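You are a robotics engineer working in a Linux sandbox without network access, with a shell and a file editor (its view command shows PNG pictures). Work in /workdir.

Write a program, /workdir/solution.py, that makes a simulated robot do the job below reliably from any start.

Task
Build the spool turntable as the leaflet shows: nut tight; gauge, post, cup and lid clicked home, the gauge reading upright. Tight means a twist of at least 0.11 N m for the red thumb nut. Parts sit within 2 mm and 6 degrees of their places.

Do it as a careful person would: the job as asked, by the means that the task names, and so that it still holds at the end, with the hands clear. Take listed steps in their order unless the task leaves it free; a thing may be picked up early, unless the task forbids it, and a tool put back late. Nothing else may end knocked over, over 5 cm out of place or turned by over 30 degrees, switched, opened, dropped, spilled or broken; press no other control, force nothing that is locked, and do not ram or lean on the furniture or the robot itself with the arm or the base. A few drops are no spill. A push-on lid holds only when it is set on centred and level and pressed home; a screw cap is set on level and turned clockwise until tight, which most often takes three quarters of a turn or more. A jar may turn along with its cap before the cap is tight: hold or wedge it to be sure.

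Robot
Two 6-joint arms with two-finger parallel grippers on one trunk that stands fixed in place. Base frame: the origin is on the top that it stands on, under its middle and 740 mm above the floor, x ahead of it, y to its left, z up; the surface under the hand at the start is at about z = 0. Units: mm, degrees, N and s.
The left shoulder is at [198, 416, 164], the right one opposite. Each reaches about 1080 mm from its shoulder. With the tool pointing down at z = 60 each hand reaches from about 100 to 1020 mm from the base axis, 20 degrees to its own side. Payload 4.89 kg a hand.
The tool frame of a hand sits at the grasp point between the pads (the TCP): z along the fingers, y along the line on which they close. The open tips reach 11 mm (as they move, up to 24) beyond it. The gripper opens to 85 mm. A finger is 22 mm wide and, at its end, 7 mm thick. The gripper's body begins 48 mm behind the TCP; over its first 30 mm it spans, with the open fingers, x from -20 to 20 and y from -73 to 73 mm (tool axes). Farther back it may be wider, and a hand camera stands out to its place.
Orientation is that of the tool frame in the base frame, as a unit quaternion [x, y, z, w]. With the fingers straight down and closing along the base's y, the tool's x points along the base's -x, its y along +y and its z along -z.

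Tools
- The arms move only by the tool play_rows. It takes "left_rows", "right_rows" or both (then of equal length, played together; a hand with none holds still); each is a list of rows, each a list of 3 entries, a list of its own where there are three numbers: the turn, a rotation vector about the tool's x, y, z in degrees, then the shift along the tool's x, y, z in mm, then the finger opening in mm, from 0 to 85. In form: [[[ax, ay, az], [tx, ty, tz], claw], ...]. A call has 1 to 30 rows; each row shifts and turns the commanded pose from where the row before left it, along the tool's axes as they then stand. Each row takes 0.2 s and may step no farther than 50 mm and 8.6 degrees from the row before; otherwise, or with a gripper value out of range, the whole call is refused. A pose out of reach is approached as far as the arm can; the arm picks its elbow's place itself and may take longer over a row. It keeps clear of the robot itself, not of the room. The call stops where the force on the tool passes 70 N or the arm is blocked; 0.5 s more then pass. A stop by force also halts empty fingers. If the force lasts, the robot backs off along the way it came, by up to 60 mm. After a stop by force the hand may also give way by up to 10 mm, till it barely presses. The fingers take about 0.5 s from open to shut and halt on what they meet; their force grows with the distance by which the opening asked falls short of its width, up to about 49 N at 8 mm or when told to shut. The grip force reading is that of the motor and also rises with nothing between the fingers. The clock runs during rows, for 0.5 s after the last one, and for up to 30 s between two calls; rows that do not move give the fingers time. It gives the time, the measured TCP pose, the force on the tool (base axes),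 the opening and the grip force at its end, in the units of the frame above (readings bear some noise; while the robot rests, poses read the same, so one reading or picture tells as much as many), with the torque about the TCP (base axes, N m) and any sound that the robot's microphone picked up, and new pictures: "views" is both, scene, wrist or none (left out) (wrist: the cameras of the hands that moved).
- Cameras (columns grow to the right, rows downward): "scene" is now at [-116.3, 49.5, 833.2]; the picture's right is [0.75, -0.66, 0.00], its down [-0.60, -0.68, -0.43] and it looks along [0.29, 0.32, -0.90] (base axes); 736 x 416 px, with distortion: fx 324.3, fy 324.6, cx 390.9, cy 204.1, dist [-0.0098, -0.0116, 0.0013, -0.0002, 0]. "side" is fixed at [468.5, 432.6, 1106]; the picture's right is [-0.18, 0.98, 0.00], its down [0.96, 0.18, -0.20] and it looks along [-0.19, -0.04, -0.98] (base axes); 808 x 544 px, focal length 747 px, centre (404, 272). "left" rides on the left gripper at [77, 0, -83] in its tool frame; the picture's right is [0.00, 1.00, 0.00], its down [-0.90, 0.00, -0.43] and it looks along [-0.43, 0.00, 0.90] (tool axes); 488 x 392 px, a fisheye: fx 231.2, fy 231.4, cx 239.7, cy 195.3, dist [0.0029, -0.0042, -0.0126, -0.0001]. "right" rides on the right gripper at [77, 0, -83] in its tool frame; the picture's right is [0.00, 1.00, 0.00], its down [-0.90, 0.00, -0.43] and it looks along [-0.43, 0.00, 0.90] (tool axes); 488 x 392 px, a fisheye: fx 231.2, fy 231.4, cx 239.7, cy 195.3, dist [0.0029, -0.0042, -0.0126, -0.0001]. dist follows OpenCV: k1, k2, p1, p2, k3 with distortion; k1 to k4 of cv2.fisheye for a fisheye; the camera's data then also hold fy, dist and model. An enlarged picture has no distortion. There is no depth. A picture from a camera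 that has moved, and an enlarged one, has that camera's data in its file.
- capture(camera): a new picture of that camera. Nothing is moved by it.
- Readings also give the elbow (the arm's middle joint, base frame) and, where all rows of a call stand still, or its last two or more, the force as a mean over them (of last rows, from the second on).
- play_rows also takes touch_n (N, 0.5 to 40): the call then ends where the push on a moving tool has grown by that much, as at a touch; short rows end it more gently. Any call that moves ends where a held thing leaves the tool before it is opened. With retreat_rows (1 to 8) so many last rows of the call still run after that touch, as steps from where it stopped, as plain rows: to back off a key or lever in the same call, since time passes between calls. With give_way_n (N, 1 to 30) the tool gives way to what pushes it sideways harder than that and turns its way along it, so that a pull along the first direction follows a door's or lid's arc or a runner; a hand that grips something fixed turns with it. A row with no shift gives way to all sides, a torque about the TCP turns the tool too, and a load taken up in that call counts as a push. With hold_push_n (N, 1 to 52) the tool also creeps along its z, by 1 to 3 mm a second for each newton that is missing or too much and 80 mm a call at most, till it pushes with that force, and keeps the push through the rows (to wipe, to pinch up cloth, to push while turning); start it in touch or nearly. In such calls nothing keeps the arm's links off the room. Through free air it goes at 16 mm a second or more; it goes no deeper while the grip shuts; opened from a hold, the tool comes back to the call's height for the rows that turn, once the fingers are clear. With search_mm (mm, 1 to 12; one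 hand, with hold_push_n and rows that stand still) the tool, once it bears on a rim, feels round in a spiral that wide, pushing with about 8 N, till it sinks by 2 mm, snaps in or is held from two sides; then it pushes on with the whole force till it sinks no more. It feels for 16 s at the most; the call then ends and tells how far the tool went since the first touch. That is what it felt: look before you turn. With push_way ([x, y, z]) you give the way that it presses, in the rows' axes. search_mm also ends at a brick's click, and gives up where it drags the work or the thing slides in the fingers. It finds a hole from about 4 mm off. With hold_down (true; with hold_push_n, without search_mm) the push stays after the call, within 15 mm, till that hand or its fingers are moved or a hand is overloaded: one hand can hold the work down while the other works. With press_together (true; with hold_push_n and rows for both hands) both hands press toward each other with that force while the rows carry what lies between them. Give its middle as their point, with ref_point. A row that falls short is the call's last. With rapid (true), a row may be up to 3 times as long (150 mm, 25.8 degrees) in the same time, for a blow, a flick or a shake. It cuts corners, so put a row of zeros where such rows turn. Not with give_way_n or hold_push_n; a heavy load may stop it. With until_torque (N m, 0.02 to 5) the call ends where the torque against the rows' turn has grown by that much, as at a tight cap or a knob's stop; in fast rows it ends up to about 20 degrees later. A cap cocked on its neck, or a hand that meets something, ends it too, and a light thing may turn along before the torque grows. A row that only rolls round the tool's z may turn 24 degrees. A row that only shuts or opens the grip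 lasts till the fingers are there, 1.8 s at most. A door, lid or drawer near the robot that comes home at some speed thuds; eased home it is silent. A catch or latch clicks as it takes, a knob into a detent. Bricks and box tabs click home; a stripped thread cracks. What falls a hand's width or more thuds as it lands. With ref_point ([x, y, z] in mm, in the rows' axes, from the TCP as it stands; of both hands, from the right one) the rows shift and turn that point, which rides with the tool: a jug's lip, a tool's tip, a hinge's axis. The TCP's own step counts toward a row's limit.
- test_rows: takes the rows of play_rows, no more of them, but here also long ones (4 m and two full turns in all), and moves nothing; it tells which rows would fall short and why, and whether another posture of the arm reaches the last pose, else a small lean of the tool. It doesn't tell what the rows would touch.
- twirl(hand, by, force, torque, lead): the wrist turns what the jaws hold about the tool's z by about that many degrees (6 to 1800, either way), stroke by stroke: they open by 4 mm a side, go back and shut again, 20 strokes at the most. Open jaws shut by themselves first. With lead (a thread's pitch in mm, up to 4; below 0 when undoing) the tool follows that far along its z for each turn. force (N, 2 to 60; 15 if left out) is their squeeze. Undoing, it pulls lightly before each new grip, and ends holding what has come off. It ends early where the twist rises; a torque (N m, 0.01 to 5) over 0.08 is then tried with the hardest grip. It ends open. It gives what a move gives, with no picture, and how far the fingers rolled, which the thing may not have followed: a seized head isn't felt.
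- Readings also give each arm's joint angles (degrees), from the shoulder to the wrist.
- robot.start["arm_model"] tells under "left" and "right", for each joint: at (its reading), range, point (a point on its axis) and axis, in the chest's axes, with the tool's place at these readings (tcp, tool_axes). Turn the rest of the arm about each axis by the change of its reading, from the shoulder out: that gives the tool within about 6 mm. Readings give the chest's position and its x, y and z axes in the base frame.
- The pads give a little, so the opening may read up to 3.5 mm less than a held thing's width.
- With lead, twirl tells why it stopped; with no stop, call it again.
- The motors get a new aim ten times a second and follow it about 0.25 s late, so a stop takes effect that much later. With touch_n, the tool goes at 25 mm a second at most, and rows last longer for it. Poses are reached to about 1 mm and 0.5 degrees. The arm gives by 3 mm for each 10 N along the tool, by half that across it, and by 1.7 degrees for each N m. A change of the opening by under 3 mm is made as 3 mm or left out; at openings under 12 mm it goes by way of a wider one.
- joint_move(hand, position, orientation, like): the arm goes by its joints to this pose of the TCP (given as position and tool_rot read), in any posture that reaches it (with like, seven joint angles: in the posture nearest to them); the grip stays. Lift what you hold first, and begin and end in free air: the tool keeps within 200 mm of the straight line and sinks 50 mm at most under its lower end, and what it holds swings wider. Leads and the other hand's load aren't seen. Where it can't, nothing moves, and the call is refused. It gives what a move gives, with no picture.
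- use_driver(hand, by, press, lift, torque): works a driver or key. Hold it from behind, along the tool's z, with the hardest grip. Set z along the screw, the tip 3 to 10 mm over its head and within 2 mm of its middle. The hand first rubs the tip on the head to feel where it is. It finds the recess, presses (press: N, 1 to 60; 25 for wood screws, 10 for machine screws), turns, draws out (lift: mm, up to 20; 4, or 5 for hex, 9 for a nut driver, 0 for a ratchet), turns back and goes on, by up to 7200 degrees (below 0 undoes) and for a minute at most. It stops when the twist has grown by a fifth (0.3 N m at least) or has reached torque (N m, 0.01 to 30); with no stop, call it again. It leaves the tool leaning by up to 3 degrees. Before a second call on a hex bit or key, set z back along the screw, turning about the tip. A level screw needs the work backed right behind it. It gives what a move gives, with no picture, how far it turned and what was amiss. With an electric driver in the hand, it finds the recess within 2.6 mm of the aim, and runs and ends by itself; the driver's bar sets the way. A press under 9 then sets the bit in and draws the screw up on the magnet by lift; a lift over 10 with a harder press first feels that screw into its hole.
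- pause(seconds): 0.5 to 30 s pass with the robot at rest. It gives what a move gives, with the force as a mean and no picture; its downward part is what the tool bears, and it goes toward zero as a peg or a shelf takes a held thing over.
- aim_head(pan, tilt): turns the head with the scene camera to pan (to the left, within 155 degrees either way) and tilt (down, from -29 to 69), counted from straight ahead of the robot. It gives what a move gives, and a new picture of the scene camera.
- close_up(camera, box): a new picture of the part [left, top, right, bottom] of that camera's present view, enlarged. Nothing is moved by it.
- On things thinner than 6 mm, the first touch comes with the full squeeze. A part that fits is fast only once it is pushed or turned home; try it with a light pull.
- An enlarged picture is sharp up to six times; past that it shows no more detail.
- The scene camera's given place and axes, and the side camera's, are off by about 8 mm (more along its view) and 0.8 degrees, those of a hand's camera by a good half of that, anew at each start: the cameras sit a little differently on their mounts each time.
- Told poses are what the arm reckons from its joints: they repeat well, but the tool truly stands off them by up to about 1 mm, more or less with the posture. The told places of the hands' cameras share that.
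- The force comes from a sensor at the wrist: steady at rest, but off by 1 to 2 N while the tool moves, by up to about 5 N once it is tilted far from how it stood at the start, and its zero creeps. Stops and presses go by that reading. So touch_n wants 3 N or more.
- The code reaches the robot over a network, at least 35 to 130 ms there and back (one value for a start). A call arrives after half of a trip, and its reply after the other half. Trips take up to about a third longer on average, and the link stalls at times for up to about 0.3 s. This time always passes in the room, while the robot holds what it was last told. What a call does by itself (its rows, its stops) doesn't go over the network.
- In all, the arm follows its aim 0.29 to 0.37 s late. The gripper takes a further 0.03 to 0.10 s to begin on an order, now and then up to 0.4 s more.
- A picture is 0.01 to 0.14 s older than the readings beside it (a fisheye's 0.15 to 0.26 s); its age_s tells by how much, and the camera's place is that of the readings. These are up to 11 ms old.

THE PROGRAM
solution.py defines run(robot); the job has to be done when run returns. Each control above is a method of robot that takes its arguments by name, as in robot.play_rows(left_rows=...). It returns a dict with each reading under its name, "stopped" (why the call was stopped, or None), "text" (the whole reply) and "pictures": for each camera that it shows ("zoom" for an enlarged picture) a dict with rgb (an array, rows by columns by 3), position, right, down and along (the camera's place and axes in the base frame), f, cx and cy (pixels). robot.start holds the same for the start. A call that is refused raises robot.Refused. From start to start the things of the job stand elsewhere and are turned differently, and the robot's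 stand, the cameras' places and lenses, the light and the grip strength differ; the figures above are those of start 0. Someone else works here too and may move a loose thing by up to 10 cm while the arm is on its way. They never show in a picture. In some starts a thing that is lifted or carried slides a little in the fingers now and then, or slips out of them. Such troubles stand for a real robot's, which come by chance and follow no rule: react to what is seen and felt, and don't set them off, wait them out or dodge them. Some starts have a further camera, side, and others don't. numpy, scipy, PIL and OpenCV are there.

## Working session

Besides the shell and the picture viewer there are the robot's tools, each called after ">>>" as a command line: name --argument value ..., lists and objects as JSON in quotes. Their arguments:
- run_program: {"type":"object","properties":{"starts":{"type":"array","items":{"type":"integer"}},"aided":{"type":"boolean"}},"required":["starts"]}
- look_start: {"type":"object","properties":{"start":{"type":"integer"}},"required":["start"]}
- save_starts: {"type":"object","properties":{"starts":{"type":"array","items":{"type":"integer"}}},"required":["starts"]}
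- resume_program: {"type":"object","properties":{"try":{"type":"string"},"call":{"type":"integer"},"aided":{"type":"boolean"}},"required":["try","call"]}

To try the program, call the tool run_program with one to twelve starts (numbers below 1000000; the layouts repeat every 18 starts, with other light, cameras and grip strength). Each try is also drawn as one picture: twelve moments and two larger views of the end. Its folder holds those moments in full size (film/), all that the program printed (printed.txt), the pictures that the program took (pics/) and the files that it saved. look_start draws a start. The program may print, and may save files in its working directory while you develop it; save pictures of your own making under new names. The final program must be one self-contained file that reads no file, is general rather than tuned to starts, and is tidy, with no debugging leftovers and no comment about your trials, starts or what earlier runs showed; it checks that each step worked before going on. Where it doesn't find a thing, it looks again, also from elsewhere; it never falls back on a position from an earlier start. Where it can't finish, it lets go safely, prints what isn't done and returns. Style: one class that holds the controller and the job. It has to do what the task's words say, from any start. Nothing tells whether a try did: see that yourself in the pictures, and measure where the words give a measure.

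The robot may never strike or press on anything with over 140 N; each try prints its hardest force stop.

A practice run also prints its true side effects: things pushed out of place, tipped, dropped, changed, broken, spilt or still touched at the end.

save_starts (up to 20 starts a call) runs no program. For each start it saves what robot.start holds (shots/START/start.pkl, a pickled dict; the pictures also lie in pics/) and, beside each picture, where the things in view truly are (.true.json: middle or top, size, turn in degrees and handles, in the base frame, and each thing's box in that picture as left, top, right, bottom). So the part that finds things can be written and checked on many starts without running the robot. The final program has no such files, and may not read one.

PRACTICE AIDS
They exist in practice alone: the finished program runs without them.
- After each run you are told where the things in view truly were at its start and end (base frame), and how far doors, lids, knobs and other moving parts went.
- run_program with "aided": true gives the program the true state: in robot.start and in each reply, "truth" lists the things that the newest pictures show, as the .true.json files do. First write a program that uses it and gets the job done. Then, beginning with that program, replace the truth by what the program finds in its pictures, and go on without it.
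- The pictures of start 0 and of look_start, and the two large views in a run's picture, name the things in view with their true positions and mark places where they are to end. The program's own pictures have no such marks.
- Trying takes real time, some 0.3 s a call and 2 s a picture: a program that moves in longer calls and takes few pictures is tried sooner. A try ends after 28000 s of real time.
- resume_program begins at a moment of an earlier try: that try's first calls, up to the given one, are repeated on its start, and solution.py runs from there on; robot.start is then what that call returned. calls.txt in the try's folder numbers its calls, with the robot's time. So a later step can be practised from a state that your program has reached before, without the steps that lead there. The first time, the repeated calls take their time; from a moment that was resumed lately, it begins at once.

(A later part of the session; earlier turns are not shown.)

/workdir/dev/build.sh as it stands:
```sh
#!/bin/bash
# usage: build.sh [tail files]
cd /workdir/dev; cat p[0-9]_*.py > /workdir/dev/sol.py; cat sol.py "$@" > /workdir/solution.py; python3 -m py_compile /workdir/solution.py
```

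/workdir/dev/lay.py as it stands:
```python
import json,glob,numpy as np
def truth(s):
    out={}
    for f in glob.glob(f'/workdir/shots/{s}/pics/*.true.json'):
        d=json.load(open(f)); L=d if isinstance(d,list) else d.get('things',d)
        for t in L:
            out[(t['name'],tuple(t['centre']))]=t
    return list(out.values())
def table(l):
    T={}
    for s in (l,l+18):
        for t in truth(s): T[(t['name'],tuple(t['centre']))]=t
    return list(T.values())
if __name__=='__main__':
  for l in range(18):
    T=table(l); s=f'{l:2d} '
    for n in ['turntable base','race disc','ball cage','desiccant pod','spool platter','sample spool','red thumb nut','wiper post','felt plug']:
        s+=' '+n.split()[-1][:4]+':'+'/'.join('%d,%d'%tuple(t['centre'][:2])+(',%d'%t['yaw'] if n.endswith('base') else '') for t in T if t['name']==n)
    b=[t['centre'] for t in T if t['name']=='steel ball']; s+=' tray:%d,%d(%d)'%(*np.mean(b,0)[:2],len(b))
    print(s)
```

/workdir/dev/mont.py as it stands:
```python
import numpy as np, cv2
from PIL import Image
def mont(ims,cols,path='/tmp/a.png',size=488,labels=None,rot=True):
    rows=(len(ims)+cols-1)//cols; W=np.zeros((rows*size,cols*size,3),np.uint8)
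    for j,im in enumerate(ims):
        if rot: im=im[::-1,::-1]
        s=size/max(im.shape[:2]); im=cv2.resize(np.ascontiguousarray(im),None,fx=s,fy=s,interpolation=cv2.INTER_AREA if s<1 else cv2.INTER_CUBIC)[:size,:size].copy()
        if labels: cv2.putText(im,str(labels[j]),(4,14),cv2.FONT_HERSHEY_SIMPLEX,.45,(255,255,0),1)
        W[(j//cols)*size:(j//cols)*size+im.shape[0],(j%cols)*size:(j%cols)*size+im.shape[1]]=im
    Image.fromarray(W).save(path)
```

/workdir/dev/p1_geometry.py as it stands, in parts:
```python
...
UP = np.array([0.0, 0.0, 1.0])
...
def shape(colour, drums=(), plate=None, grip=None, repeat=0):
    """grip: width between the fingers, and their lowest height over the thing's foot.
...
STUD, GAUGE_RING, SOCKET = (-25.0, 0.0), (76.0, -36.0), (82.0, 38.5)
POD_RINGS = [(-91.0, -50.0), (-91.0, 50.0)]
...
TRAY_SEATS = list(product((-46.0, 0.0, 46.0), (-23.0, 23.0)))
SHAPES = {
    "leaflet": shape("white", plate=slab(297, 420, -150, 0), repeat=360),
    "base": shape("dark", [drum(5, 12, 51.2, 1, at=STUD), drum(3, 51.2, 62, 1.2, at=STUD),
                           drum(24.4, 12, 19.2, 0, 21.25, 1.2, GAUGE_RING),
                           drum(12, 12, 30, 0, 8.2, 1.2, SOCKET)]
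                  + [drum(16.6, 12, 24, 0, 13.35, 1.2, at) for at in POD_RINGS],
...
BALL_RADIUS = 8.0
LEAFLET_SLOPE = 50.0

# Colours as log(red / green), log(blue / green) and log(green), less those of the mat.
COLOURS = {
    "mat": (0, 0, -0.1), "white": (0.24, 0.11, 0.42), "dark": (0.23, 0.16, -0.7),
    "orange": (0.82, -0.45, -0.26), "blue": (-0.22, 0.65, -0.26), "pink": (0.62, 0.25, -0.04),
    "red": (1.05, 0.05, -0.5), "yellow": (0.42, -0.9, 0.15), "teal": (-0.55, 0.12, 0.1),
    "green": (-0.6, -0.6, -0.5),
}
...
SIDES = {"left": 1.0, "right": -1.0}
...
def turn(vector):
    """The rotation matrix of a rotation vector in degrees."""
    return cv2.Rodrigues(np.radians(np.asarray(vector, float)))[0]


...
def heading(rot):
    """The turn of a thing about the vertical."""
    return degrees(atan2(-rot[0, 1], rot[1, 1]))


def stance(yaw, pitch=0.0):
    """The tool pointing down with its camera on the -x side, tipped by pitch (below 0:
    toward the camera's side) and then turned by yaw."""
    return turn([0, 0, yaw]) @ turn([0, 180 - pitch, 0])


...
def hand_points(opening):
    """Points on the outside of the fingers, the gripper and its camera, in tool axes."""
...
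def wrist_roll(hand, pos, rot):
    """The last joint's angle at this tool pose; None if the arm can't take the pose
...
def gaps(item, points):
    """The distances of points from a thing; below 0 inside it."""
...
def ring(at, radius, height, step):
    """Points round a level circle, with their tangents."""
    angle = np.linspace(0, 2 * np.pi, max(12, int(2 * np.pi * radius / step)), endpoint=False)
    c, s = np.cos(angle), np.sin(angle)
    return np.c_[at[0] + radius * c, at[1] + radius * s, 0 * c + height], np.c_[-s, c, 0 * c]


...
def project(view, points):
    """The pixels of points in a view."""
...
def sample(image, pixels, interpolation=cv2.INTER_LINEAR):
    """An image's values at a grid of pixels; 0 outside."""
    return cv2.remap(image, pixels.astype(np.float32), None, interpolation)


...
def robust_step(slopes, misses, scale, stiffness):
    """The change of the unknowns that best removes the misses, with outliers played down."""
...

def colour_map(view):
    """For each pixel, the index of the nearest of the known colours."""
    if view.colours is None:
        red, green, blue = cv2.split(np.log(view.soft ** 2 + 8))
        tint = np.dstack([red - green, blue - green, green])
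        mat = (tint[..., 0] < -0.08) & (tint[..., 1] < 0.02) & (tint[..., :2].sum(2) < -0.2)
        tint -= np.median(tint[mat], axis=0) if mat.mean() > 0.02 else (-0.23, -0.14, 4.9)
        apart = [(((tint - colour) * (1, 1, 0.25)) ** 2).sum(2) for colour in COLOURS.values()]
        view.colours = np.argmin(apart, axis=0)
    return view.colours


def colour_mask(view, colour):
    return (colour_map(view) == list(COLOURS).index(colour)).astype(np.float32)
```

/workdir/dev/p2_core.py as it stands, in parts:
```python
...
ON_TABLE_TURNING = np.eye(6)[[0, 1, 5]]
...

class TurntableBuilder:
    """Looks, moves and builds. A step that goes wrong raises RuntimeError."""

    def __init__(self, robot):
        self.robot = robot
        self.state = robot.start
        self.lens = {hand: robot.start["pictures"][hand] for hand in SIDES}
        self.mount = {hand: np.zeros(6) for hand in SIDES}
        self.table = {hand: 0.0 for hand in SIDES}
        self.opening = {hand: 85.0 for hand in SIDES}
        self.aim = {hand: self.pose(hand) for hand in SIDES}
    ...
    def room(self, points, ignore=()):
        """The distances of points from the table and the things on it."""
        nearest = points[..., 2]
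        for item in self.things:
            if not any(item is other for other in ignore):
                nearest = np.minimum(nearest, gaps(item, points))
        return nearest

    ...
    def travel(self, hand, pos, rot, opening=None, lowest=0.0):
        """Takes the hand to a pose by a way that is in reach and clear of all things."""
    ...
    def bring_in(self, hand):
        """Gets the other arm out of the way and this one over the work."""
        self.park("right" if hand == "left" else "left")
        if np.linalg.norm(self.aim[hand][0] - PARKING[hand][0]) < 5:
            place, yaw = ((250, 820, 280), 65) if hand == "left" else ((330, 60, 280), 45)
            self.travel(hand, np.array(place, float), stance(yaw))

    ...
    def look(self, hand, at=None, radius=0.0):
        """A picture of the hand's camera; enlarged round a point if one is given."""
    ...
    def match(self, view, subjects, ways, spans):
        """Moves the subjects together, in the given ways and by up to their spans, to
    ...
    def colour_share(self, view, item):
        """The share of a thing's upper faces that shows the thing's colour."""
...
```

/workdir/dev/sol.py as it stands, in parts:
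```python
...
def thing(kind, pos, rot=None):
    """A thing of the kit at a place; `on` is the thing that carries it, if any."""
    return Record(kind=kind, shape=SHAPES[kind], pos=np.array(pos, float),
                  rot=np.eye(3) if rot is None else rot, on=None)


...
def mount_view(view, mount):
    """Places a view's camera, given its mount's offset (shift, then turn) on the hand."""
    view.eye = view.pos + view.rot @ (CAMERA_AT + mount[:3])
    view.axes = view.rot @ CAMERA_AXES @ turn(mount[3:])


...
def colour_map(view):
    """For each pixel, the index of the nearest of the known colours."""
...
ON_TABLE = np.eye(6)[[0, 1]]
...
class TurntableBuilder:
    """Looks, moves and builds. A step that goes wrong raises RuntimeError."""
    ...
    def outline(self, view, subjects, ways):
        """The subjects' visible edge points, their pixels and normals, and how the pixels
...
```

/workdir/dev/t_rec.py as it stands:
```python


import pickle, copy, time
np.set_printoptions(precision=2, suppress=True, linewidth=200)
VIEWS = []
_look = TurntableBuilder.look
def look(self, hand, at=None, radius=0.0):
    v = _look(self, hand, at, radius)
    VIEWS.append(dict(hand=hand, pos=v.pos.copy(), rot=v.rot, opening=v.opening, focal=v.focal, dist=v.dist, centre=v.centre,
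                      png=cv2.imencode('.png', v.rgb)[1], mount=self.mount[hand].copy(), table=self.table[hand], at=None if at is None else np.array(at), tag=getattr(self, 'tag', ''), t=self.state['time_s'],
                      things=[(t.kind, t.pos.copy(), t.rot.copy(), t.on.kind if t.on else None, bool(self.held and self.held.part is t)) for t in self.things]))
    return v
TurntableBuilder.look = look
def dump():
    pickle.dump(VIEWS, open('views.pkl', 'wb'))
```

```bash
cd /workdir/dev && cat > off.py <<'E'
import sys,pickle,time,glob,re; sys.path.insert(0,'/workdir/dev')
from sol import *
import sol
from mont import mont
np.set_printoptions(precision=2,suppress=True,linewidth=220)
def builder():
    st=pickle.load(open('/workdir/shots/0/start.pkl','rb'))
    return TurntableBuilder(Record(start=st))
def view(d,mount=None):
    v=Record(hand=d['hand'],pos=d['pos'].copy(),rot=d['rot'],opening=d['opening'],focal=d['focal'],dist=d['dist'],centre=d['centre'],field=None,colours=None,d=d)
    v.rgb=cv2.imdecode(d['png'],1); v.soft=np.sqrt(cv2.GaussianBlur(v.rgb.astype(np.float32),(0,0),0.8)+4)
    mount_view(v,d['mount'] if mount is None else mount); return v
def load(run): return pickle.load(open(glob.glob(f'/workdir/runs/{run}')[0]+'/views.pkl','rb'))
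def world(d):
    T=[thing(k,p,r) for k,p,r,on,h in d['things']]
    for t,(k,p,r,on,h) in zip(T,d['things']):
        t.on=next((u for u in T if u.kind==on),None); t.isheld=h
    return T
def draw(b,v,subjects,scale=1,col=(255,0,255),im=None,gain=True):
    if im is None:
        im=v.rgb.astype('f4'); im=np.clip(im*(230/np.percentile(im,99.5) if gain else 1),0,255).astype('u1')
        im=cv2.resize(im,None,fx=scale,fy=scale,interpolation=cv2.INTER_CUBIC)
    for s in subjects:
        P,px,n,_=b.outline(v,[s],ON_TABLE)
        for u in (px+.5)*scale-.5: cv2.circle(im,(int(round(u[0])),int(round(u[1]))),0 if scale<1.5 else 1,col,-1)
    return im
def truth(run,when='start'):
    pass
E
python3 - <<'E'
import sys; sys.path.insert(0,'/workdir/dev')
from off import *
ims=[]
pal=np.array([(60,120,60),(255,255,255),(20,20,20),(255,120,0),(0,0,255),(255,150,200),(255,0,0),(255,255,0),(0,220,220),(0,255,0)],'u1')
for s in (4,17):
    V=[view(d) for d in load(f'016_start{s}')]
    if s==4: ims+=[v.rgb for v in V]+[pal[colour_map(v)] for v in V]
W=np.vstack([np.hstack([im[::-1,::-1] for im in ims[i*3:i*3+3]]) for i in range(4)])
from PIL import Image; Image.fromarray(W).save('/tmp/a.png')
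E
```

```text
(no output)
```

View /tmp/a.png

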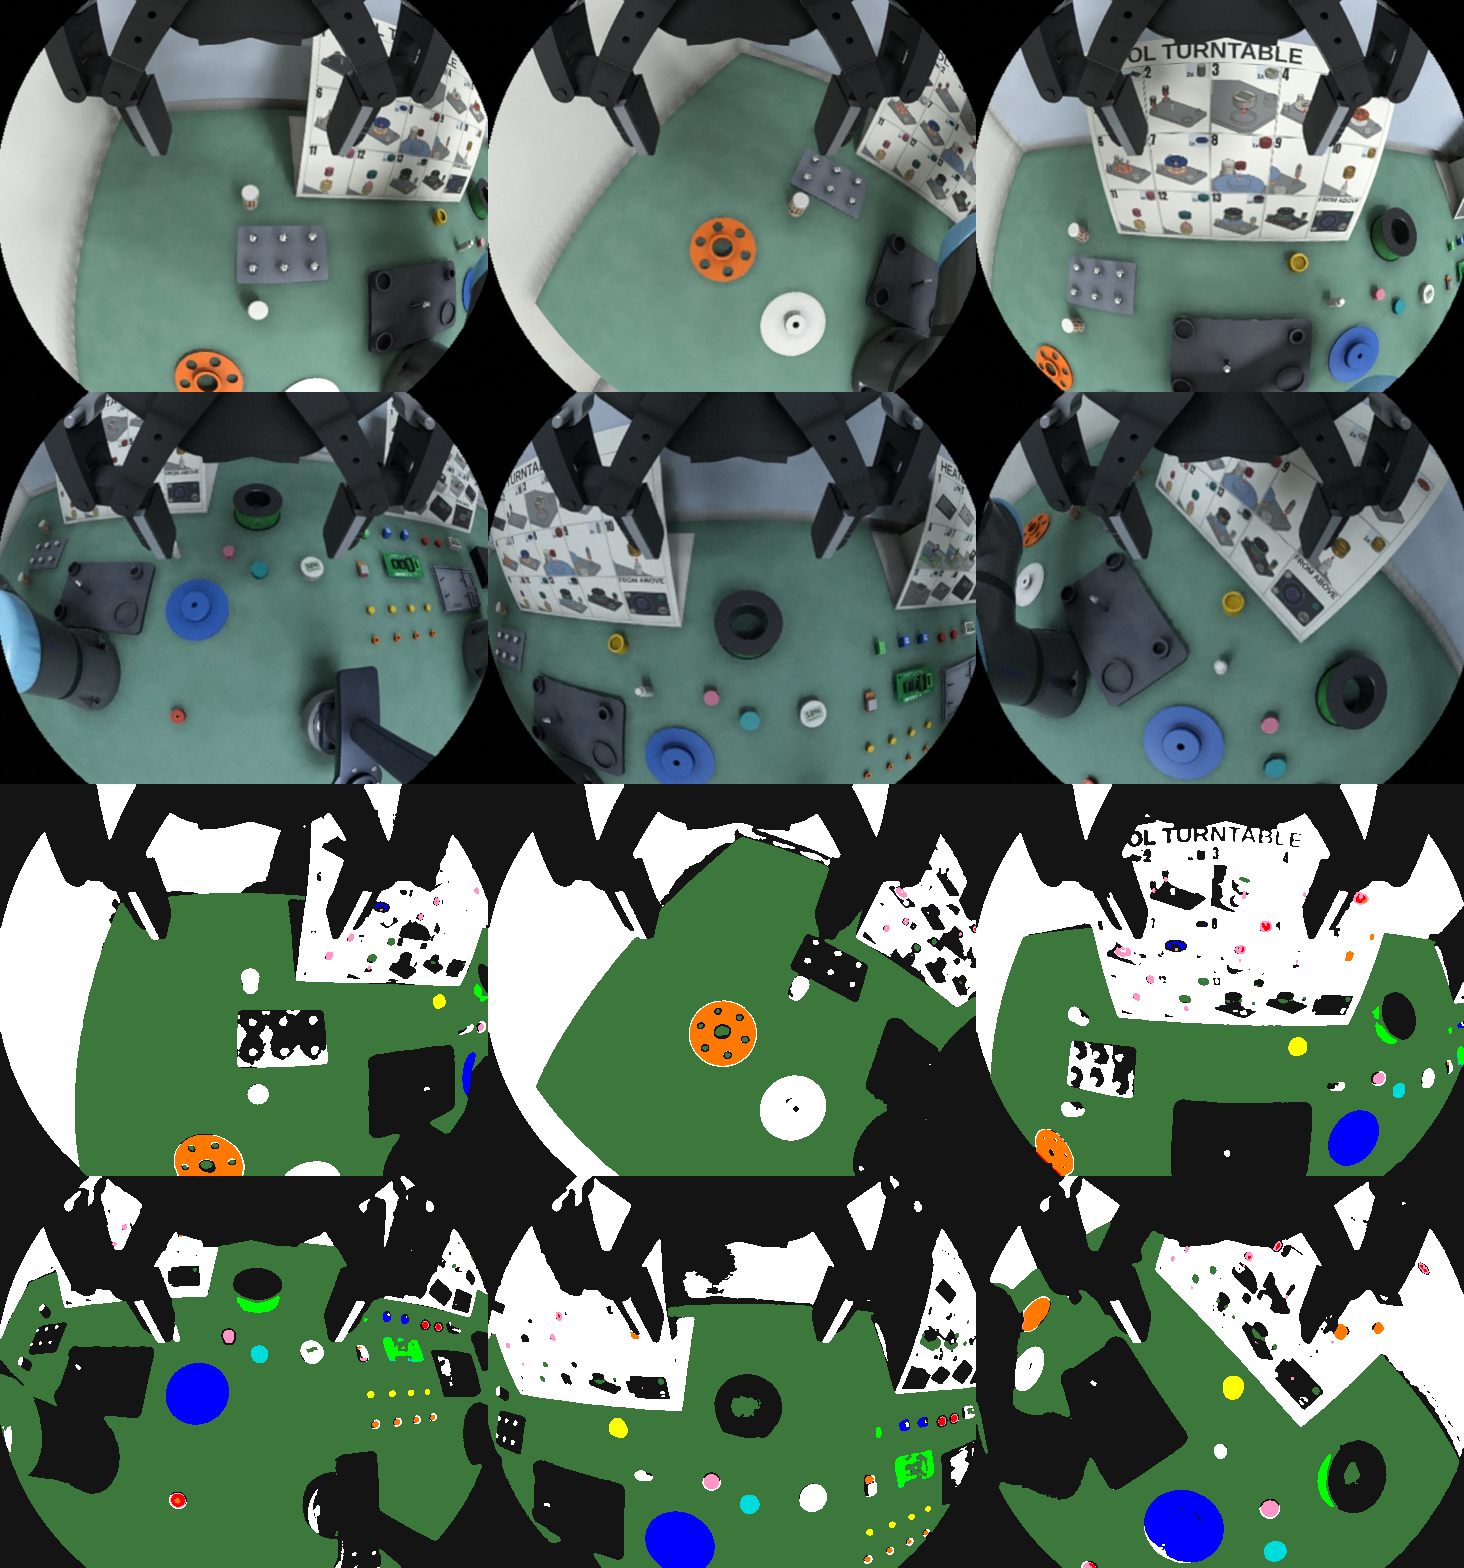

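```bash
cd /workdir/dev && python3 - <<'E'
import re
s=open('p1_geometry.py').read()
s=s.replace('shape("white"','shape("grey"').replace('shape("dark"','shape("grey"')
a=s.index('COLOURS = {'); b=s.index('# ----',a)
s=s[:a]+'''COLOURS = [
    ("mat", (0, 0, -0.1)), ("grey", (0.24, 0.11, 0.42)), ("grey", (0.23, 0.16, -0.7)),
    ("orange", (0.82, -0.45, -0.26)), ("blue", (-0.22, 0.65, -0.26)),
    ("pink", (0.62, 0.25, -0.04)), ("red", (1.05, 0.05, -0.5)), ("yellow", (0.42, -0.9, 0.15)),
    ("teal", (-0.55, 0.12, 0.1)), ("green", (-0.6, -0.6, -0.5)),
]

'''+s[b:]
a=s.index('def colour_map')
s=s[:a]+'''def colour_mask(view, colour):
    """1 at the pixels that are nearer to this colour than to any other known one."""
    if view.colours is None:
        red, green, blue = cv2.split(np.log(view.soft ** 2 + 4))
        tint = np.dstack([red - green, blue - green, green])
        mat = (tint[..., 0] < -0.08) & (tint[..., 1] < 0.02) & (tint[..., :2].sum(2) < -0.2)
        tint -= np.median(tint[mat], axis=0) if mat.mean() > 0.02 else (-0.23, -0.14, 4.9)
        view.colours = np.argmin([(((tint - known) * (1, 1, 0.25)) ** 2).sum(2)
                                  for _, known in COLOURS], axis=0)
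    return np.array([name == colour for name, _ in COLOURS], np.float32)[view.colours]


def likely_places(view, kind, around, reach):
    """Things of a kind wherever the mat round a point shows a patch of their colour and
    size, each with how well the patch suits."""
    form = SHAPES[kind]
    cell, border = (4.0, 12.0) if form.reach > 30 else (1.5, 6.0)
    face = form.plate if form.reach > 60 else max(form.drums, key=lambda d: d.radius)
    steps = np.arange(-reach, reach, cell)
    ground = np.dstack([*np.meshgrid(around[0] + steps, around[1] + steps),
                        np.full((len(steps),) * 2, face.top)])
    pixels = project(view, ground)
    coloured, mat = (sample(colour_mask(view, name), pixels) for name in (form.colour, "mat"))
    size = int((1.3 * form.reach + border) / cell)
    offsets = np.dstack(np.meshgrid(*[np.arange(-size, size + 1) * cell] * 2))
    yaws = range(-40, 41, 5) if kind == "leaflet" else range(-180, 0, 9) if form.reach > 60 else [0]
    scores = []
    for yaw in yaws:
        local = offsets @ turn([0, 0, yaw])[:2, :2]
        if kind == "leaflet":
            outside = np.maximum(-local[..., 0], np.abs(local[..., 1]) - face.half[1])
            outside[local[..., 0] > 20] = np.inf
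        elif face is form.plate:
            outside = (np.abs(local) - face.half).max(2)
        else:
            outside = np.linalg.norm(local, axis=2) - face.radius
            outside[outside < face.bore - face.radius] = np.inf
        inside, rim = outside < 0, (outside > 1) & (outside < 1 + border)
        scores.append(cv2.filter2D(coloured, -1, inside / inside.sum())
                      * cv2.filter2D(mat, -1, rim / rim.sum()))
    best, found = np.max(scores, axis=0), []
    while len(found) < 8 and best.max() > 0.25:
        row, column = np.unravel_index(best.argmax(), best.shape)
        item = thing(kind, [*ground[row, column, :2], 0],
                     turn([0, 0, yaws[np.argmax([score[row, column] for score in scores])]]))
        if kind == "leaflet":
            item.rot = item.rot @ turn([0, -LEAFLET_SLOPE, 0])
            item.pos += face.half[0] * item.rot[:, 0]
        found.append((float(best[row, column]), item))
        cv2.circle(best, (int(column), int(row)), int(max(form.reach, 20) / cell), 0, -1)
    return found
'''
open('p1_geometry.py','w').write(s)
E
./build.sh; cat > /tmp/s.py <<'E'
import sys; sys.path.insert(0,'/workdir/dev')
from off import *
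b=builder(); ims=[]
for s in (3,4,10,11,16,17):
    V=[view(d) for d in load(f'016_start{s}')]; v=V[2]
    c=likely_places(v,'leaflet',(450,420),400)[0]; L=c[1]
    b.things=[]; foot=L.pos-148.5*L.rot[:,0]; 
    ways=np.vstack([ON_TABLE_TURNING,np.r_[np.cross(L.rot[:,1],L.pos-foot)*np.pi/180,L.rot[:,1]]])
    sc=b.match(v,[L],ways,(12,12,4,15)); foot=L.pos-148.5*L.rot[:,0]
    print(s,c[0],sc,foot,heading(L.rot),np.degrees(np.arcsin(L.rot[2,0])))
    ims.append(draw(b,v,[L]))
mont(ims,3,size=600)
E
python3 /tmp/s.py
```

```text
3 0.8627618551254272 0.9221472144126892 [495.73 482.35   2.48] -1.8025810154096649 61.65031445405025
4 0.8594682216644287 0.91518235206604 [410.37 429.45   2.27] -1.8161726444530188 61.15491355630116
10 0.7976033091545105 0.8456982374191284 [507.19 451.59   1.13] 2.7900949624087477 57.92971563101416
11 0.795245885848999 0.8959726095199585 [398.36 494.68   2.  ] 3.1370016694614224 60.47654729238317
16 0.938921332359314 0.8885180354118347 [410.9  404.09   2.45] -0.8466185490242292 61.59098214452588
17 0.8183637261390686 0.9185020327568054 [504.06 479.49   2.22] 2.634734464074319 61.03912811243176
```

View /tmp/a.png

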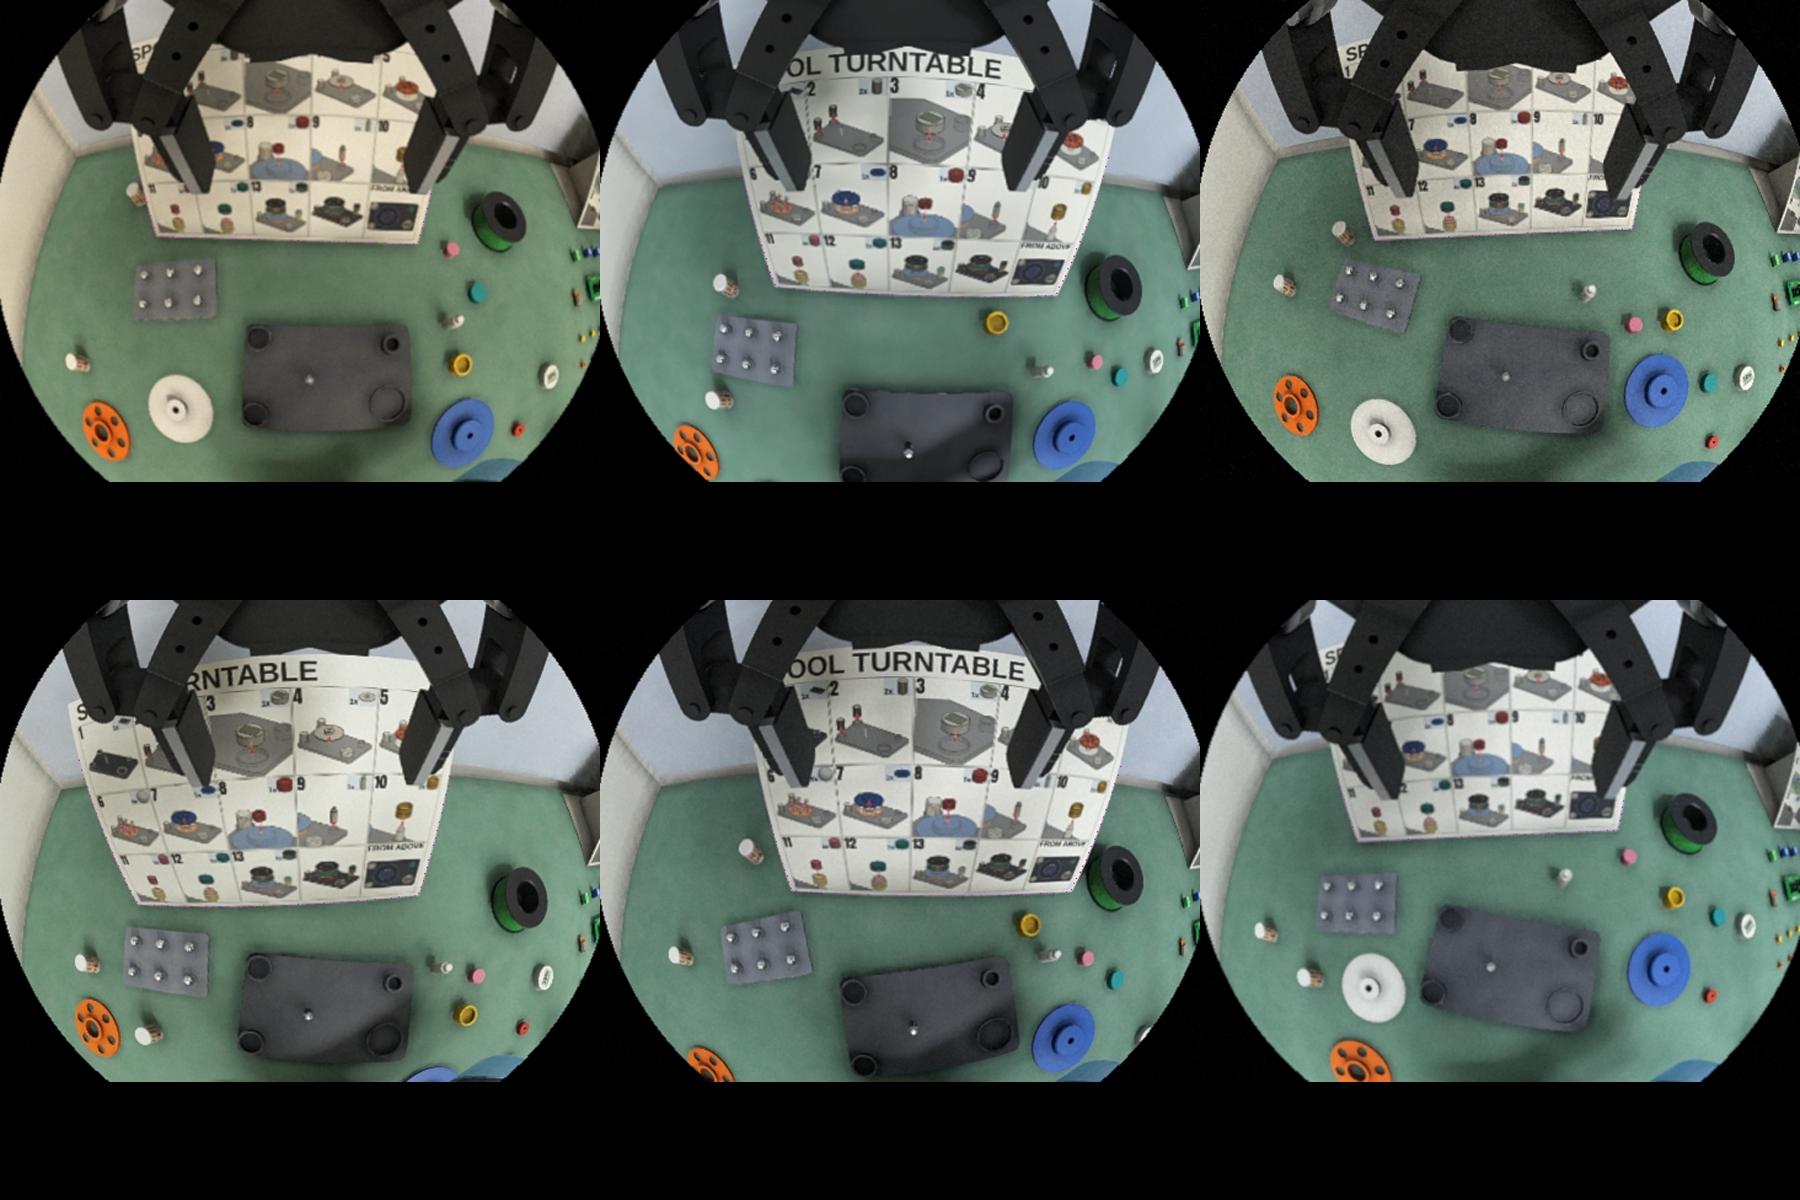

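```bash
cd /workdir/dev && sed -i 's/LEAFLET_SLOPE = 50.0/LEAFLET_SLOPE = 62.0/' p1_geometry.py && cat > p3_find.py <<'E'

    def fit_on_table(self, view, subjects, shift, swing=0.0):
        """Matches things that stand on the table, within a shift and a turn."""
        if swing and subjects[0].shape.repeat:
            return self.match(view, subjects, ON_TABLE_TURNING, (shift, shift, swing))
        return self.match(view, subjects, ON_TABLE, (shift, shift))

    def has_room(self, item, ignore=()):
        """Whether a thing could stand where it seems to, beside the known ones."""
        inner = min(item.shape.plate.half) if item.shape.reach > 60 else item.shape.reach
        points = np.vstack([ring(item.pos, radius * inner, 1, 8)[0] for radius in (0.1, 0.7)])
        return all(gaps(other, points).min() > 0 for other in self.things
                   if not any(other is each for each in ignore))

    def spot(self, kind, views, around, reach, ignore=()):
        """The best sighting of a thing of this kind round a point, with its score."""
        guesses = [(suits, item, view) for view in views
                   for suits, item in likely_places(view, kind, around, reach)
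                   if self.has_room(item, ignore)]
        best = (0.0, None)
        for suits, item, view in sorted(guesses, key=lambda guess: -guess[0])[:10]:
            for half_turn in (0, 180) if kind == "base" else (0,):
                item = thing(kind, item.pos, turn([0, 0, half_turn]) @ item.rot)
                score = self.fit_on_table(view, [item], 12, {"cage": 30, "gauge": 90}.get(kind, 7))
                score *= self.colour_share(view, item) * np.sqrt(suits)
                if score > best[0] and self.has_room(item, ignore):
                    best = (score, item)
        return best
E
./build.sh; cat > /tmp/s.py <<'E'
import sys; sys.path.insert(0,'/workdir/dev')
from off import *
from lay import table
N={'base':'turntable base','race':'race disc','cage':'ball cage','pod':'desiccant pod','platter':'spool platter','spool':'sample spool','nut':'red thumb nut','post':'wiper post','felt':'felt plug'}
b=builder(); ims=[]
for s in (3,4,10,11,16,17):
    V=[view(d) for d in load(f'016_start{s}')]; b.things=[]; t0=time.time(); out=''
    for kind in 'leaflet base tray spool platter race cage gauge pod pod cup lid felt nut post'.split():
        sc,it=b.spot(kind,V,(300,420),480)
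        if it is None: out+=f' {kind}:NONE'; continue
        b.things.append(it); sc2,_=b.spot(kind,V,(300,420),480)
        T=[t for t in table(s) if t['name']==N.get(kind)]
        e=min([np.linalg.norm(it.pos[:2]-t['centre'][:2]) for t in T]) if T else -1
        out+=f' {kind}:{sc:.2f}/{sc2:.2f}'+(f' e{e:.0f}' if T else '')+(f' y{heading(it.rot):.0f}/{T[0]["yaw"] if T else ""}' if kind in('base','cage','gauge') else '')
    print(s,round(time.time()-t0),out)
    ims.append(draw(b,V[2],b.things)); ims.append(draw(b,V[4],b.things))
mont(ims,4,size=480)
E
python3 /tmp/s.py
```

```text
3 15  leaflet:0.86/0.63 base:0.47/0.10 e4 y-91/-91.0 tray:0.46/0.21 spool:0.60/0.28 e3 platter:0.66/0.00 e8 race:0.81/0.24 e4 cage:0.61/0.00 e5 y17/-101.0 gauge:0.65/0.23 y-19/ pod:0.74/0.62 e4 pod:0.62/0.36 e7 cup:0.83/0.09 lid:0.73/0.00 felt:0.54/0.00 e7 nut:0.59/0.00 e5 post:0.68/0.07 e6
4 15  leaflet:0.84/0.59 base:0.45/0.11 e2 y-92/-92.0 tray:0.56/0.10 spool:0.58/0.30 e2 platter:0.62/0.00 e6 race:0.81/0.17 e3 cage:0.60/0.00 e3 y-16/-77.0 gauge:0.70/0.28 y-9/ pod:0.88/0.70 e3 pod:0.70/0.15 e2 cup:0.72/0.00 lid:0.62/0.00 felt:0.72/0.06 e2 nut:0.53/0.00 e3 post:0.66/0.27 e2
10 15  leaflet:0.77/0.65 base:0.47/0.13 e4 y-97/-97.0 tray:0.43/0.18 spool:0.59/0.22 e8 platter:0.68/0.00 e6 race:0.75/0.18 e6 cage:0.44/0.00 e4 y-4/-98.0 gauge:0.67/0.19 y-14/ pod:0.64/0.58 e8 pod:0.58/0.15 e10 cup:0.78/0.08 lid:0.70/0.00 felt:0.65/0.12 e5 nut:0.61/0.00 e4 post:0.57/0.08 e4
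11 15  leaflet:0.75/0.74 base:0.50/0.24 e1 y-96/-96.0 tray:0.51/0.23 spool:0.63/0.23 e3 platter:0.75/0.00 e2 race:0.73/0.40 e6 cage:0.62/0.00 e3 y15/-44.0 gauge:0.71/0.22 y-7/ pod:0.80/0.70 e3 pod:0.70/0.12 e4 cup:0.73/0.00 lid:0.80/0.00 felt:0.76/0.11 e4 nut:0.61/0.00 e2 post:0.70/0.12 e2
16 15  leaflet:0.81/0.59 base:0.47/0.12 e5 y-83/-82.0 tray:0.49/0.12 spool:0.56/0.26 e6 platter:0.55/0.00 e4 race:0.77/0.31 e4 cage:0.55/0.00 e4 y-19/-80.0 gauge:0.60/0.23 y-16/ pod:0.73/0.66 e3 pod:0.66/0.15 e5 cup:0.68/0.00 lid:0.58/0.00 felt:0.67/0.00 e2 nut:0.39/0.00 e1 post:0.67/0.26 e1
17 15  leaflet:0.81/0.51 base:0.42/0.21 e10 y-101/-102.0 tray:0.43/0.14 spool:0.51/0.29 e3 platter:0.57/0.00 e5 race:0.79/0.13 e6 cage:0.58/0.00 e5 y-10/-72.0 gauge:0.61/0.43 y-4/ pod:0.91/0.68 e5 pod:0.68/0.16 e5 cup:0.67/0.11 lid:0.69/0.00 felt:0.52/0.12 e4 nut:0.47/0.00 e2 post:0.51/0.23 e4
```

```bash
cd /workdir/dev && cat > p3_find.py <<'E'

    def fit_on_table(self, view, subjects, shift, swing=0.0):
        """Matches things that stand on the table, within a shift and a turn."""
        if swing and subjects[0].shape.repeat:
            return self.match(view, subjects, ON_TABLE_TURNING, (shift, shift, swing))
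        return self.match(view, subjects, ON_TABLE, (shift, shift))

    def has_room(self, item):
        """Whether a thing could stand where it seems to, beside the known ones."""
        inner = min(item.shape.plate.half) if item.shape.reach > 60 else item.shape.reach
        points = np.vstack([ring(item.pos, share * inner, 1, 8)[0] for share in (0.1, 0.7)])
        return all(gaps(other, points).min() > 0 for other in self.things)

    def spot(self, kind, views, around, reach):
        """The best sighting of a thing of this kind round a point, if there is a good one."""
        guesses = [(suits, item, view) for view in views
                   for suits, item in likely_places(view, kind, around, reach)
                   if self.has_room(item)]
        best, least = None, 0.3
        for suits, item, view in sorted(guesses, key=lambda guess: -guess[0])[:10]:
            for half_turn in (0, 180) if kind == "base" else (0,):
                item = thing(kind, item.pos, turn([0, 0, half_turn]) @ item.rot)
                score = self.fit_on_table(view, [item], 12, {"cage": 30, "gauge": 90}.get(kind, 7))
                score *= self.colour_share(view, item) * np.sqrt(suits)
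                if score > least and self.has_room(item):
                    best, least = item, score
        return best

    def overlook(self, hand, places):
        """Pictures from above the places, each given as x, y and the tool's yaw."""
        views = []
        for x, y, yaw in places:
            self.travel(hand, np.array([x, y, 285.0]), stance(yaw), 85, lowest=285)
            views.append(self.look(hand))
        return views

    def take_stock(self, views, kinds):
        """Adds the things of these kinds that the views show; returns the kinds not found."""
        missing = []
        for kind in kinds:
            around, reach = ((560, 450), 260) if kind == "leaflet" else ((300, 440), 480)
            item = self.spot(kind, views, around, reach)
            if item is None:
                missing.append(kind)
            else:
                self.things.append(item)
        return missing

    def known(self, kind):
        return next((item for item in self.things if item.kind == kind), None)

    def survey(self):
        """Calibrates both cameras and finds the whole kit."""
        views = []
        for hand, mark in (("right", "gauge"), ("left", "cage")):
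            self.bring_in(hand)
            views += self.overlook(hand, LOOKOUTS[hand][:3])
            self.things = []
            self.take_stock(views, [kind for kind in KIT if kind in ("leaflet", "base", "spool", mark)])
            self.calibrate(hand, self.known(mark))
            for view in views[-3:]:
                view.pos = view.pos - self.table[hand] * UP
                mount_view(view, self.mount[hand])
        self.things = []
        missing = self.take_stock(views, KIT)
        if missing:
            raise RuntimeError("not found: " + ", ".join(missing))
        tray = self.known("tray")
        for seat in TRAY_SEATS:
            ball = thing("ball", tray.pos + tray.rot @ (*seat, tray.shape.plate.top))
            ball.on = tray
            self.things.append(ball)

    def vantage(self, hand, point, swing, pitch, distance):
        """The nearest pose to a wished one that looks along the tool at a point."""
        facing = degrees(atan2(point[1] - 420 * SIDES[hand], point[0] - 60))
        points = hand_points(85)
        changes = product((0, 15, -15, 30, -30, 50, -50), (0, -10, 10, -20, -30), (0, 25, 60))
        for more_swing, more_pitch, further in sorted(changes, key=lambda c: np.abs(c) @ (1, 2.5, 0.6)):
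            rot = stance(facing + swing + more_swing, pitch + more_pitch)
            pos = point - (distance + further) * rot[:, 2]
            if wrist_roll(hand, pos, rot) is not None and self.room(points @ rot.T + pos).min() > 25:
                yield pos, rot

    def calibrate(self, hand, mark):
        """Finds how the camera sits on the hand, and the table's height, from several
        views of one part."""
        views, start = [], mark.pos.copy()
        for wish in ((0, 0, 150), (0, -30, 80), (75, 0, 70), (40, 22, 90), (-40, 22, 90), (-75, 0, 70)):
            pos, rot = next(self.vantage(hand, start + mark.shape.top * UP, *wish))
            self.travel(hand, pos, rot, 85, lowest=95)
            view = self.look(hand, start + mark.shape.top / 2 * UP, mark.shape.reach + 18)
            if not views:
                self.fit_on_table(view, [mark], 14, mark.shape.repeat / 2 if mark.kind == "cage" else 90)
            score = self.match(view, [mark], np.eye(6)[[0, 1, 2, 5]], (10, 10, 12, 2))
            self.note('calibrate', score, mark.pos, heading(mark.rot))
            view.seen = ((view.seen[0] - mark.pos) @ mark.rot, *view.seen[1:])
            views.append(view)
        yaw = heading(mark.rot)

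        def misses(guess):
            each = []
            for view in views:
                mount_view(view, guess[:6])
                local, pixels, normals = view.seen
                points = (1 + guess[10] / 100) * local @ turn([0, 0, yaw + guess[9]]).T
                miss = ((pixels - project(view, points + start + guess[6:9])) * normals).sum(1)
                each.append(miss * np.linalg.norm(start - view.eye) / view.focal[0])
            return np.concatenate(each)

        guess = np.zeros(11)
        spread = np.array([5, 5, 5, 0.5, 0.5, 0.5, 50, 50, 1.0, 20, 0.3])
        for scale in (5, 1, 0.3, 0.15):
            now = misses(guess)
            slopes = np.column_stack([(now - misses(guess + step)) * 100 for step in np.eye(11) / 100])
            guess += robust_step(np.vstack([slopes, np.diag(0.3 / spread)]),
                                 np.r_[now, -0.3 * guess / spread], scale, np.zeros(11))
        self.note('mount', guess, np.median(np.abs(misses(guess))))
        self.mount[hand], self.table[hand] = guess[:6], self.table[hand] + guess[8]
        self.aim[hand] = (self.aim[hand][0] - guess[8] * UP, self.aim[hand][1])
        mark.pos, mark.rot = start + (*guess[6:8], 0), turn([0, 0, yaw + guess[9]])

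    def note(self, *words):
        print(f"{self.state['time_s']:.0f}", *(np.round(w, 2) if isinstance(w, (float, np.ndarray)) else w for w in words))
E
python3 - <<'E'
s=open('/workdir/dev/p2_core.py').read()
s=s.replace('''

class TurntableBuilder''','''
LOOKOUTS = {
    "left": [(130, 760, 30), (390, 720, 0), (380, 450, 0), (480, 820, 20), (250, 850, 90)],
    "right": [(380, 130, 0), (130, 130, 0), (320, 290, 50), (480, 60, 30), (250, 60, 90)],
}
KIT = ("leaflet base tray spool platter race cage gauge pod pod cup lid felt nut post").split()


class TurntableBuilder''')
open('/workdir/dev/p2_core.py','w').write(s)
E
cat > t_cal.py <<'E'

def run(robot):
    b = TurntableBuilder(robot)
    try:
        b.survey()
        for t in b.things: print(t.kind, t.pos.round(1), round(heading(t.rot), 1), end='; ')
        print()
        for hand, marks in (('left', ['cage']), ('right', ['gauge'])):
            b.bring_in(hand)
            b.calibrate(hand, b.known(marks[0]))
            base = b.known('base')
            b.tag = 'base'
            sites = [STUD, *POD_RINGS] if hand == 'left' else [STUD, GAUGE_RING, SOCKET]
            for site in sites:
                for wish in ((0, 0, 60), (60, 0, 60), (-60, 0, 60)):
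                    P = base.pos + base.rot @ (*site, 62 if site == STUD else 25)
                    pr = next(b.vantage(hand, P, *wish), None)
                    if pr is None: continue
                    b.travel(hand, *pr, 85)
                    v = b.look(hand); sc = b.fit_on_table(v, [base], 8, 4)
                    if sc < 0.25:
                        b.things.remove(base); new = b.spot('base', b.overlook(hand, LOOKOUTS[hand][2:3]), base.pos, 250); base.pos, base.rot = new.pos, new.rot; b.things.append(base); print('moved'); continue
                    b.note('base', sc, base.pos, heading(base.rot))
                    b.look(hand, base.pos + base.rot @ (*site, 40 if site == STUD else 20), 32)
            if hand == 'left':
                b.tag = 'tray'
                for wish in ((0, 0, 50), (70, 0, 50), (-70, 0, 50), (0, -35, 50), (0, 20, 50)):
                    P = b.known('ball').pos
                    b.travel(hand, *next(b.vantage(hand, P, *wish)), 85)
                    b.look(hand); b.look(hand, P + 6 * UP, 18)
    finally:
        dump()
E
./build.sh t_rec.py t_cal.py
```

```text
(no output)
```

>>> run_program --starts '[3]'

```text
start 3: the program crashed; ended at 158 s after 105 calls; force stops 0; side effects: none; picture: runs/017_start3/film.png
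truly, at the start (base frame, mm): turntable base middle [298.0, 423.0, 31.0], turned -91.0 degrees; race disc middle [241.0, 625.0, 7.0], turned -103.0 degrees; ball cage middle [169.0, 762.0, 7.0], turned -101.0 degrees; spool platter middle [189.0, 225.0, 10.0], turned -107.0 degrees; sample spool middle [523.0, 111.0, 22.0], turned -56.0 degrees; steel ball middle [387.0, 694.0, 13.0], turned -84.0 degrees; steel ball middle [393.0, 648.0, 13.0], turned -84.0 degrees; steel ball middle [398.0, 602.0, 13.0], turned -84.0 degrees; steel ball middle [433.0, 699.0, 13.0], turned -84.0 degrees; steel ball middle [438.0, 653.0, 13.0], turned -84.0 degrees; steel ball middle [443.0, 607.0, 13.0], turned -84.0 degrees; felt plug middle [476.0, 223.0, 9.0], turned -75.0 degrees; desiccant pod middle [276.0, 811.0, 20.0], turned -96.0 degrees; desiccant pod middle [581.0, 754.0, 20.0], turned -64.0 degrees; red thumb nut middle [163.0, 118.0, 7.0], turned -58.0 degrees; wiper post middle [360.0, 247.0, 24.0], turned -122.0 degrees
truly, at the end (base frame, mm): turntable base middle [298.0, 423.0, 31.0], turned -91.0 degrees; race disc middle [241.0, 625.0, 7.0], turned -103.0 degrees; ball cage middle [169.0, 762.0, 7.0], turned -101.0 degrees; spool platter middle [189.0, 225.0, 10.0], turned -107.0 degrees; sample spool middle [523.0, 111.0, 22.0], turned -56.0 degrees; steel ball middle [387.0, 694.0, 13.0], turned -84.0 degrees; steel ball middle [393.0, 648.0, 13.0], turned -84.0 degrees; steel ball middle [398.0, 602.0, 13.0], turned -84.0 degrees; steel ball middle [433.0, 699.0, 13.0], turned -84.0 degrees; steel ball middle [438.0, 653.0, 13.0], turned -84.0 degrees; steel ball middle [443.0, 607.0, 13.0], turned -84.0 degrees; felt plug middle [476.0, 223.0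, 9.0], turned -75.0 degrees; desiccant pod middle [276.0, 811.0, 20.0], turned -96.0 degrees; desiccant pod middle [581.0, 754.0, 20.0], turned -64.0 degrees; red thumb nut middle [163.0, 118.0, 7.0], turned -58.0 degrees; wiper post middle [360.0, 247.0, 24.0], turned -122.0 degrees
.25  11.18] -14.81
34 calibrate 0.66 [235.93  29.52   7.63] -11.4
38 calibrate 0.64 [225.89  38.18   7.61] -11.14
41 calibrate 0.64 [230.66  44.03  11.01] -14.62
41 mount [-5.05 -4.01 11.91 -0.42  0.08 -0.35 11.01 -0.33 -0.17  3.48  0.05] 0.06
76 calibrate 0.91 [171.7  760.22  -0.26] 19.23
80 calibrate 0.94 [171.61 760.38  -0.13] 19.28
84 calibrate 0.9 [171.04 763.24  -0.44] 19.23
88 calibrate 0.87 [171.65 762.39  -1.07] 19.18
92 calibrate 0.84 [170.51 759.66  -0.65] 19.18
95 calibrate 0.9 [168.64 759.49  -0.64] 19.22
95 mount [ 0.03  0.73 -0.75 -0.1   0.48 -0.35 -0.82  4.3  -0.2   0.47  0.31] 0.11
leaflet [567.2 485.1 131.1] -1.6; base [296.2 421.1   0. ] -90.8; tray [415.8 649.5   0. ] -83.0; spool [522.3 111.1   0. ] -0.0; platter [187.8 223.4   0. ] -0.0; race [242.2 625.    0. ] -0.0; cage [169.3 760.9   0. ] 17.2; gauge [236.4  38.8   0. ] -11.0; pod [274.7 809.    0. ] -0.0; pod [581.2 754.6   0. ] -0.0; cup [299.  234.5   0. ] -0.0; lid [401.2 185.8   0. ] -0.0; felt [475.7 221.9   0. ] -0.0; nut [163.  116.8   0. ] -0.0; post [360.6 246.    0. ] -0.0; ball [387.4 692.3   5. ] -0.0; ball [433.  697.9   5. ] -0.0; ball [392.9 646.7   5. ] -0.0; ball [438.6 652.3   5. ] -0.0; ball [398.5 601.    5. ] -0.0; ball [444.2 606.6   5. ] -0.0; 
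107 calibrate 0.92 [169.37 761.61   0.58] 19.71
111 calibrate 0.93 [169.37 761.84   0.84] 19.64
116 calibrate 0.9 [169.64 761.26   0.71] 19.67
119 calibrate 0.86 [169.45 761.35   0.53] 19.73
123 calibrate 0.84 [169.14 761.34   0.77] 19.75
127 calibrate 0.9 [169.1  761.79   0.8 ] 19.67
127 mount [-0.44  1.35 -0.71  0.02  0.24  0.22  0.16  0.65  0.24 -0.6   0.1 ] 0.1
133 base 0.51 [297.62 421.84   0.  ] -91.33
137 base 0.44 [298.29 421.71   0.  ] -91.34
142 base 0.49 [297.42 422.57   0.  ] -91.31
147 base 0.53 [297.76 422.03   0.  ] -91.3
152 base 0.53 [298.48 422.27   0.  ] -91.33
Traceback (most recent call last):
  File "solution.py", line 856, in run
    b.travel(hand, *pr, 85)
    ~~~~~~~~^^^^^^^^^^^^^^^
  File "solution.py", line 573, in travel
    return self.glide(hand, path, 30.0 if self.held else 45.0)
           ~~~~~~~~~~^^^^^^^^^^^^^^^^^^^^^^^^^^^^^^^^^^^^^^^^^
  File "solution.py", line 514, in glide
    raise RuntimeError(f"the {hand} hand fell short")
RuntimeError: the left hand fell short
```

```bash
cd /workdir; cat runs/017_start3/printed.txt | head -70
```

```text
23 calibrate 0.67 [230.25  34.9   11.16] -7.5
26 calibrate 0.62 [232.78  41.45  12.85] -11.31
31 calibrate 0.68 [239.08  33.25  11.18] -14.81
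34 calibrate 0.66 [235.93  29.52   7.63] -11.4
38 calibrate 0.64 [225.89  38.18   7.61] -11.14
41 calibrate 0.64 [230.66  44.03  11.01] -14.62
41 mount [-5.05 -4.01 11.91 -0.42  0.08 -0.35 11.01 -0.33 -0.17  3.48  0.05] 0.06
76 calibrate 0.91 [171.7  760.22  -0.26] 19.23
80 calibrate 0.94 [171.61 760.38  -0.13] 19.28
84 calibrate 0.9 [171.04 763.24  -0.44] 19.23
88 calibrate 0.87 [171.65 762.39  -1.07] 19.18
92 calibrate 0.84 [170.51 759.66  -0.65] 19.18
95 calibrate 0.9 [168.64 759.49  -0.64] 19.22
95 mount [ 0.03  0.73 -0.75 -0.1   0.48 -0.35 -0.82  4.3  -0.2   0.47  0.31] 0.11
leaflet [567.2 485.1 131.1] -1.6; base [296.2 421.1   0. ] -90.8; tray [415.8 649.5   0. ] -83.0; spool [522.3 111.1   0. ] -0.0; platter [187.8 223.4   0. ] -0.0; race [242.2 625.    0. ] -0.0; cage [169.3 760.9   0. ] 17.2; gauge [236.4  38.8   0. ] -11.0; pod [274.7 809.    0. ] -0.0; pod [581.2 754.6   0. ] -0.0; cup [299.  234.5   0. ] -0.0; lid [401.2 185.8   0. ] -0.0; felt [475.7 221.9   0. ] -0.0; nut [163.  116.8   0. ] -0.0; post [360.6 246.    0. ] -0.0; ball [387.4 692.3   5. ] -0.0; ball [433.  697.9   5. ] -0.0; ball [392.9 646.7   5. ] -0.0; ball [438.6 652.3   5. ] -0.0; ball [398.5 601.    5. ] -0.0; ball [444.2 606.6   5. ] -0.0; 
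107 calibrate 0.92 [169.37 761.61   0.58] 19.71
111 calibrate 0.93 [169.37 761.84   0.84] 19.64
116 calibrate 0.9 [169.64 761.26   0.71] 19.67
119 calibrate 0.86 [169.45 761.35   0.53] 19.73
123 calibrate 0.84 [169.14 761.34   0.77] 19.75
127 calibrate 0.9 [169.1  761.79   0.8 ] 19.67
127 mount [-0.44  1.35 -0.71  0.02  0.24  0.22  0.16  0.65  0.24 -0.6   0.1 ] 0.1
133 base 0.51 [297.62 421.84   0.  ] -91.33
137 base 0.44 [298.29 421.71   0.  ] -91.34
142 base 0.49 [297.42 422.57   0.  ] -91.31
147 base 0.53 [297.76 422.03   0.  ] -91.3
152 base 0.53 [298.48 422.27   0.  ] -91.33
Traceback (most recent call last):
  File "solution.py", line 856, in run
    b.travel(hand, *pr, 85)
    ~~~~~~~~^^^^^^^^^^^^^^^
  File "solution.py", line 573, in travel
    return self.glide(hand, path, 30.0 if self.held else 45.0)
           ~~~~~~~~~~^^^^^^^^^^^^^^^^^^^^^^^^^^^^^^^^^^^^^^^^^
  File "solution.py", line 514, in glide
    raise RuntimeError(f"the {hand} hand fell short")
RuntimeError: the left hand fell short
```

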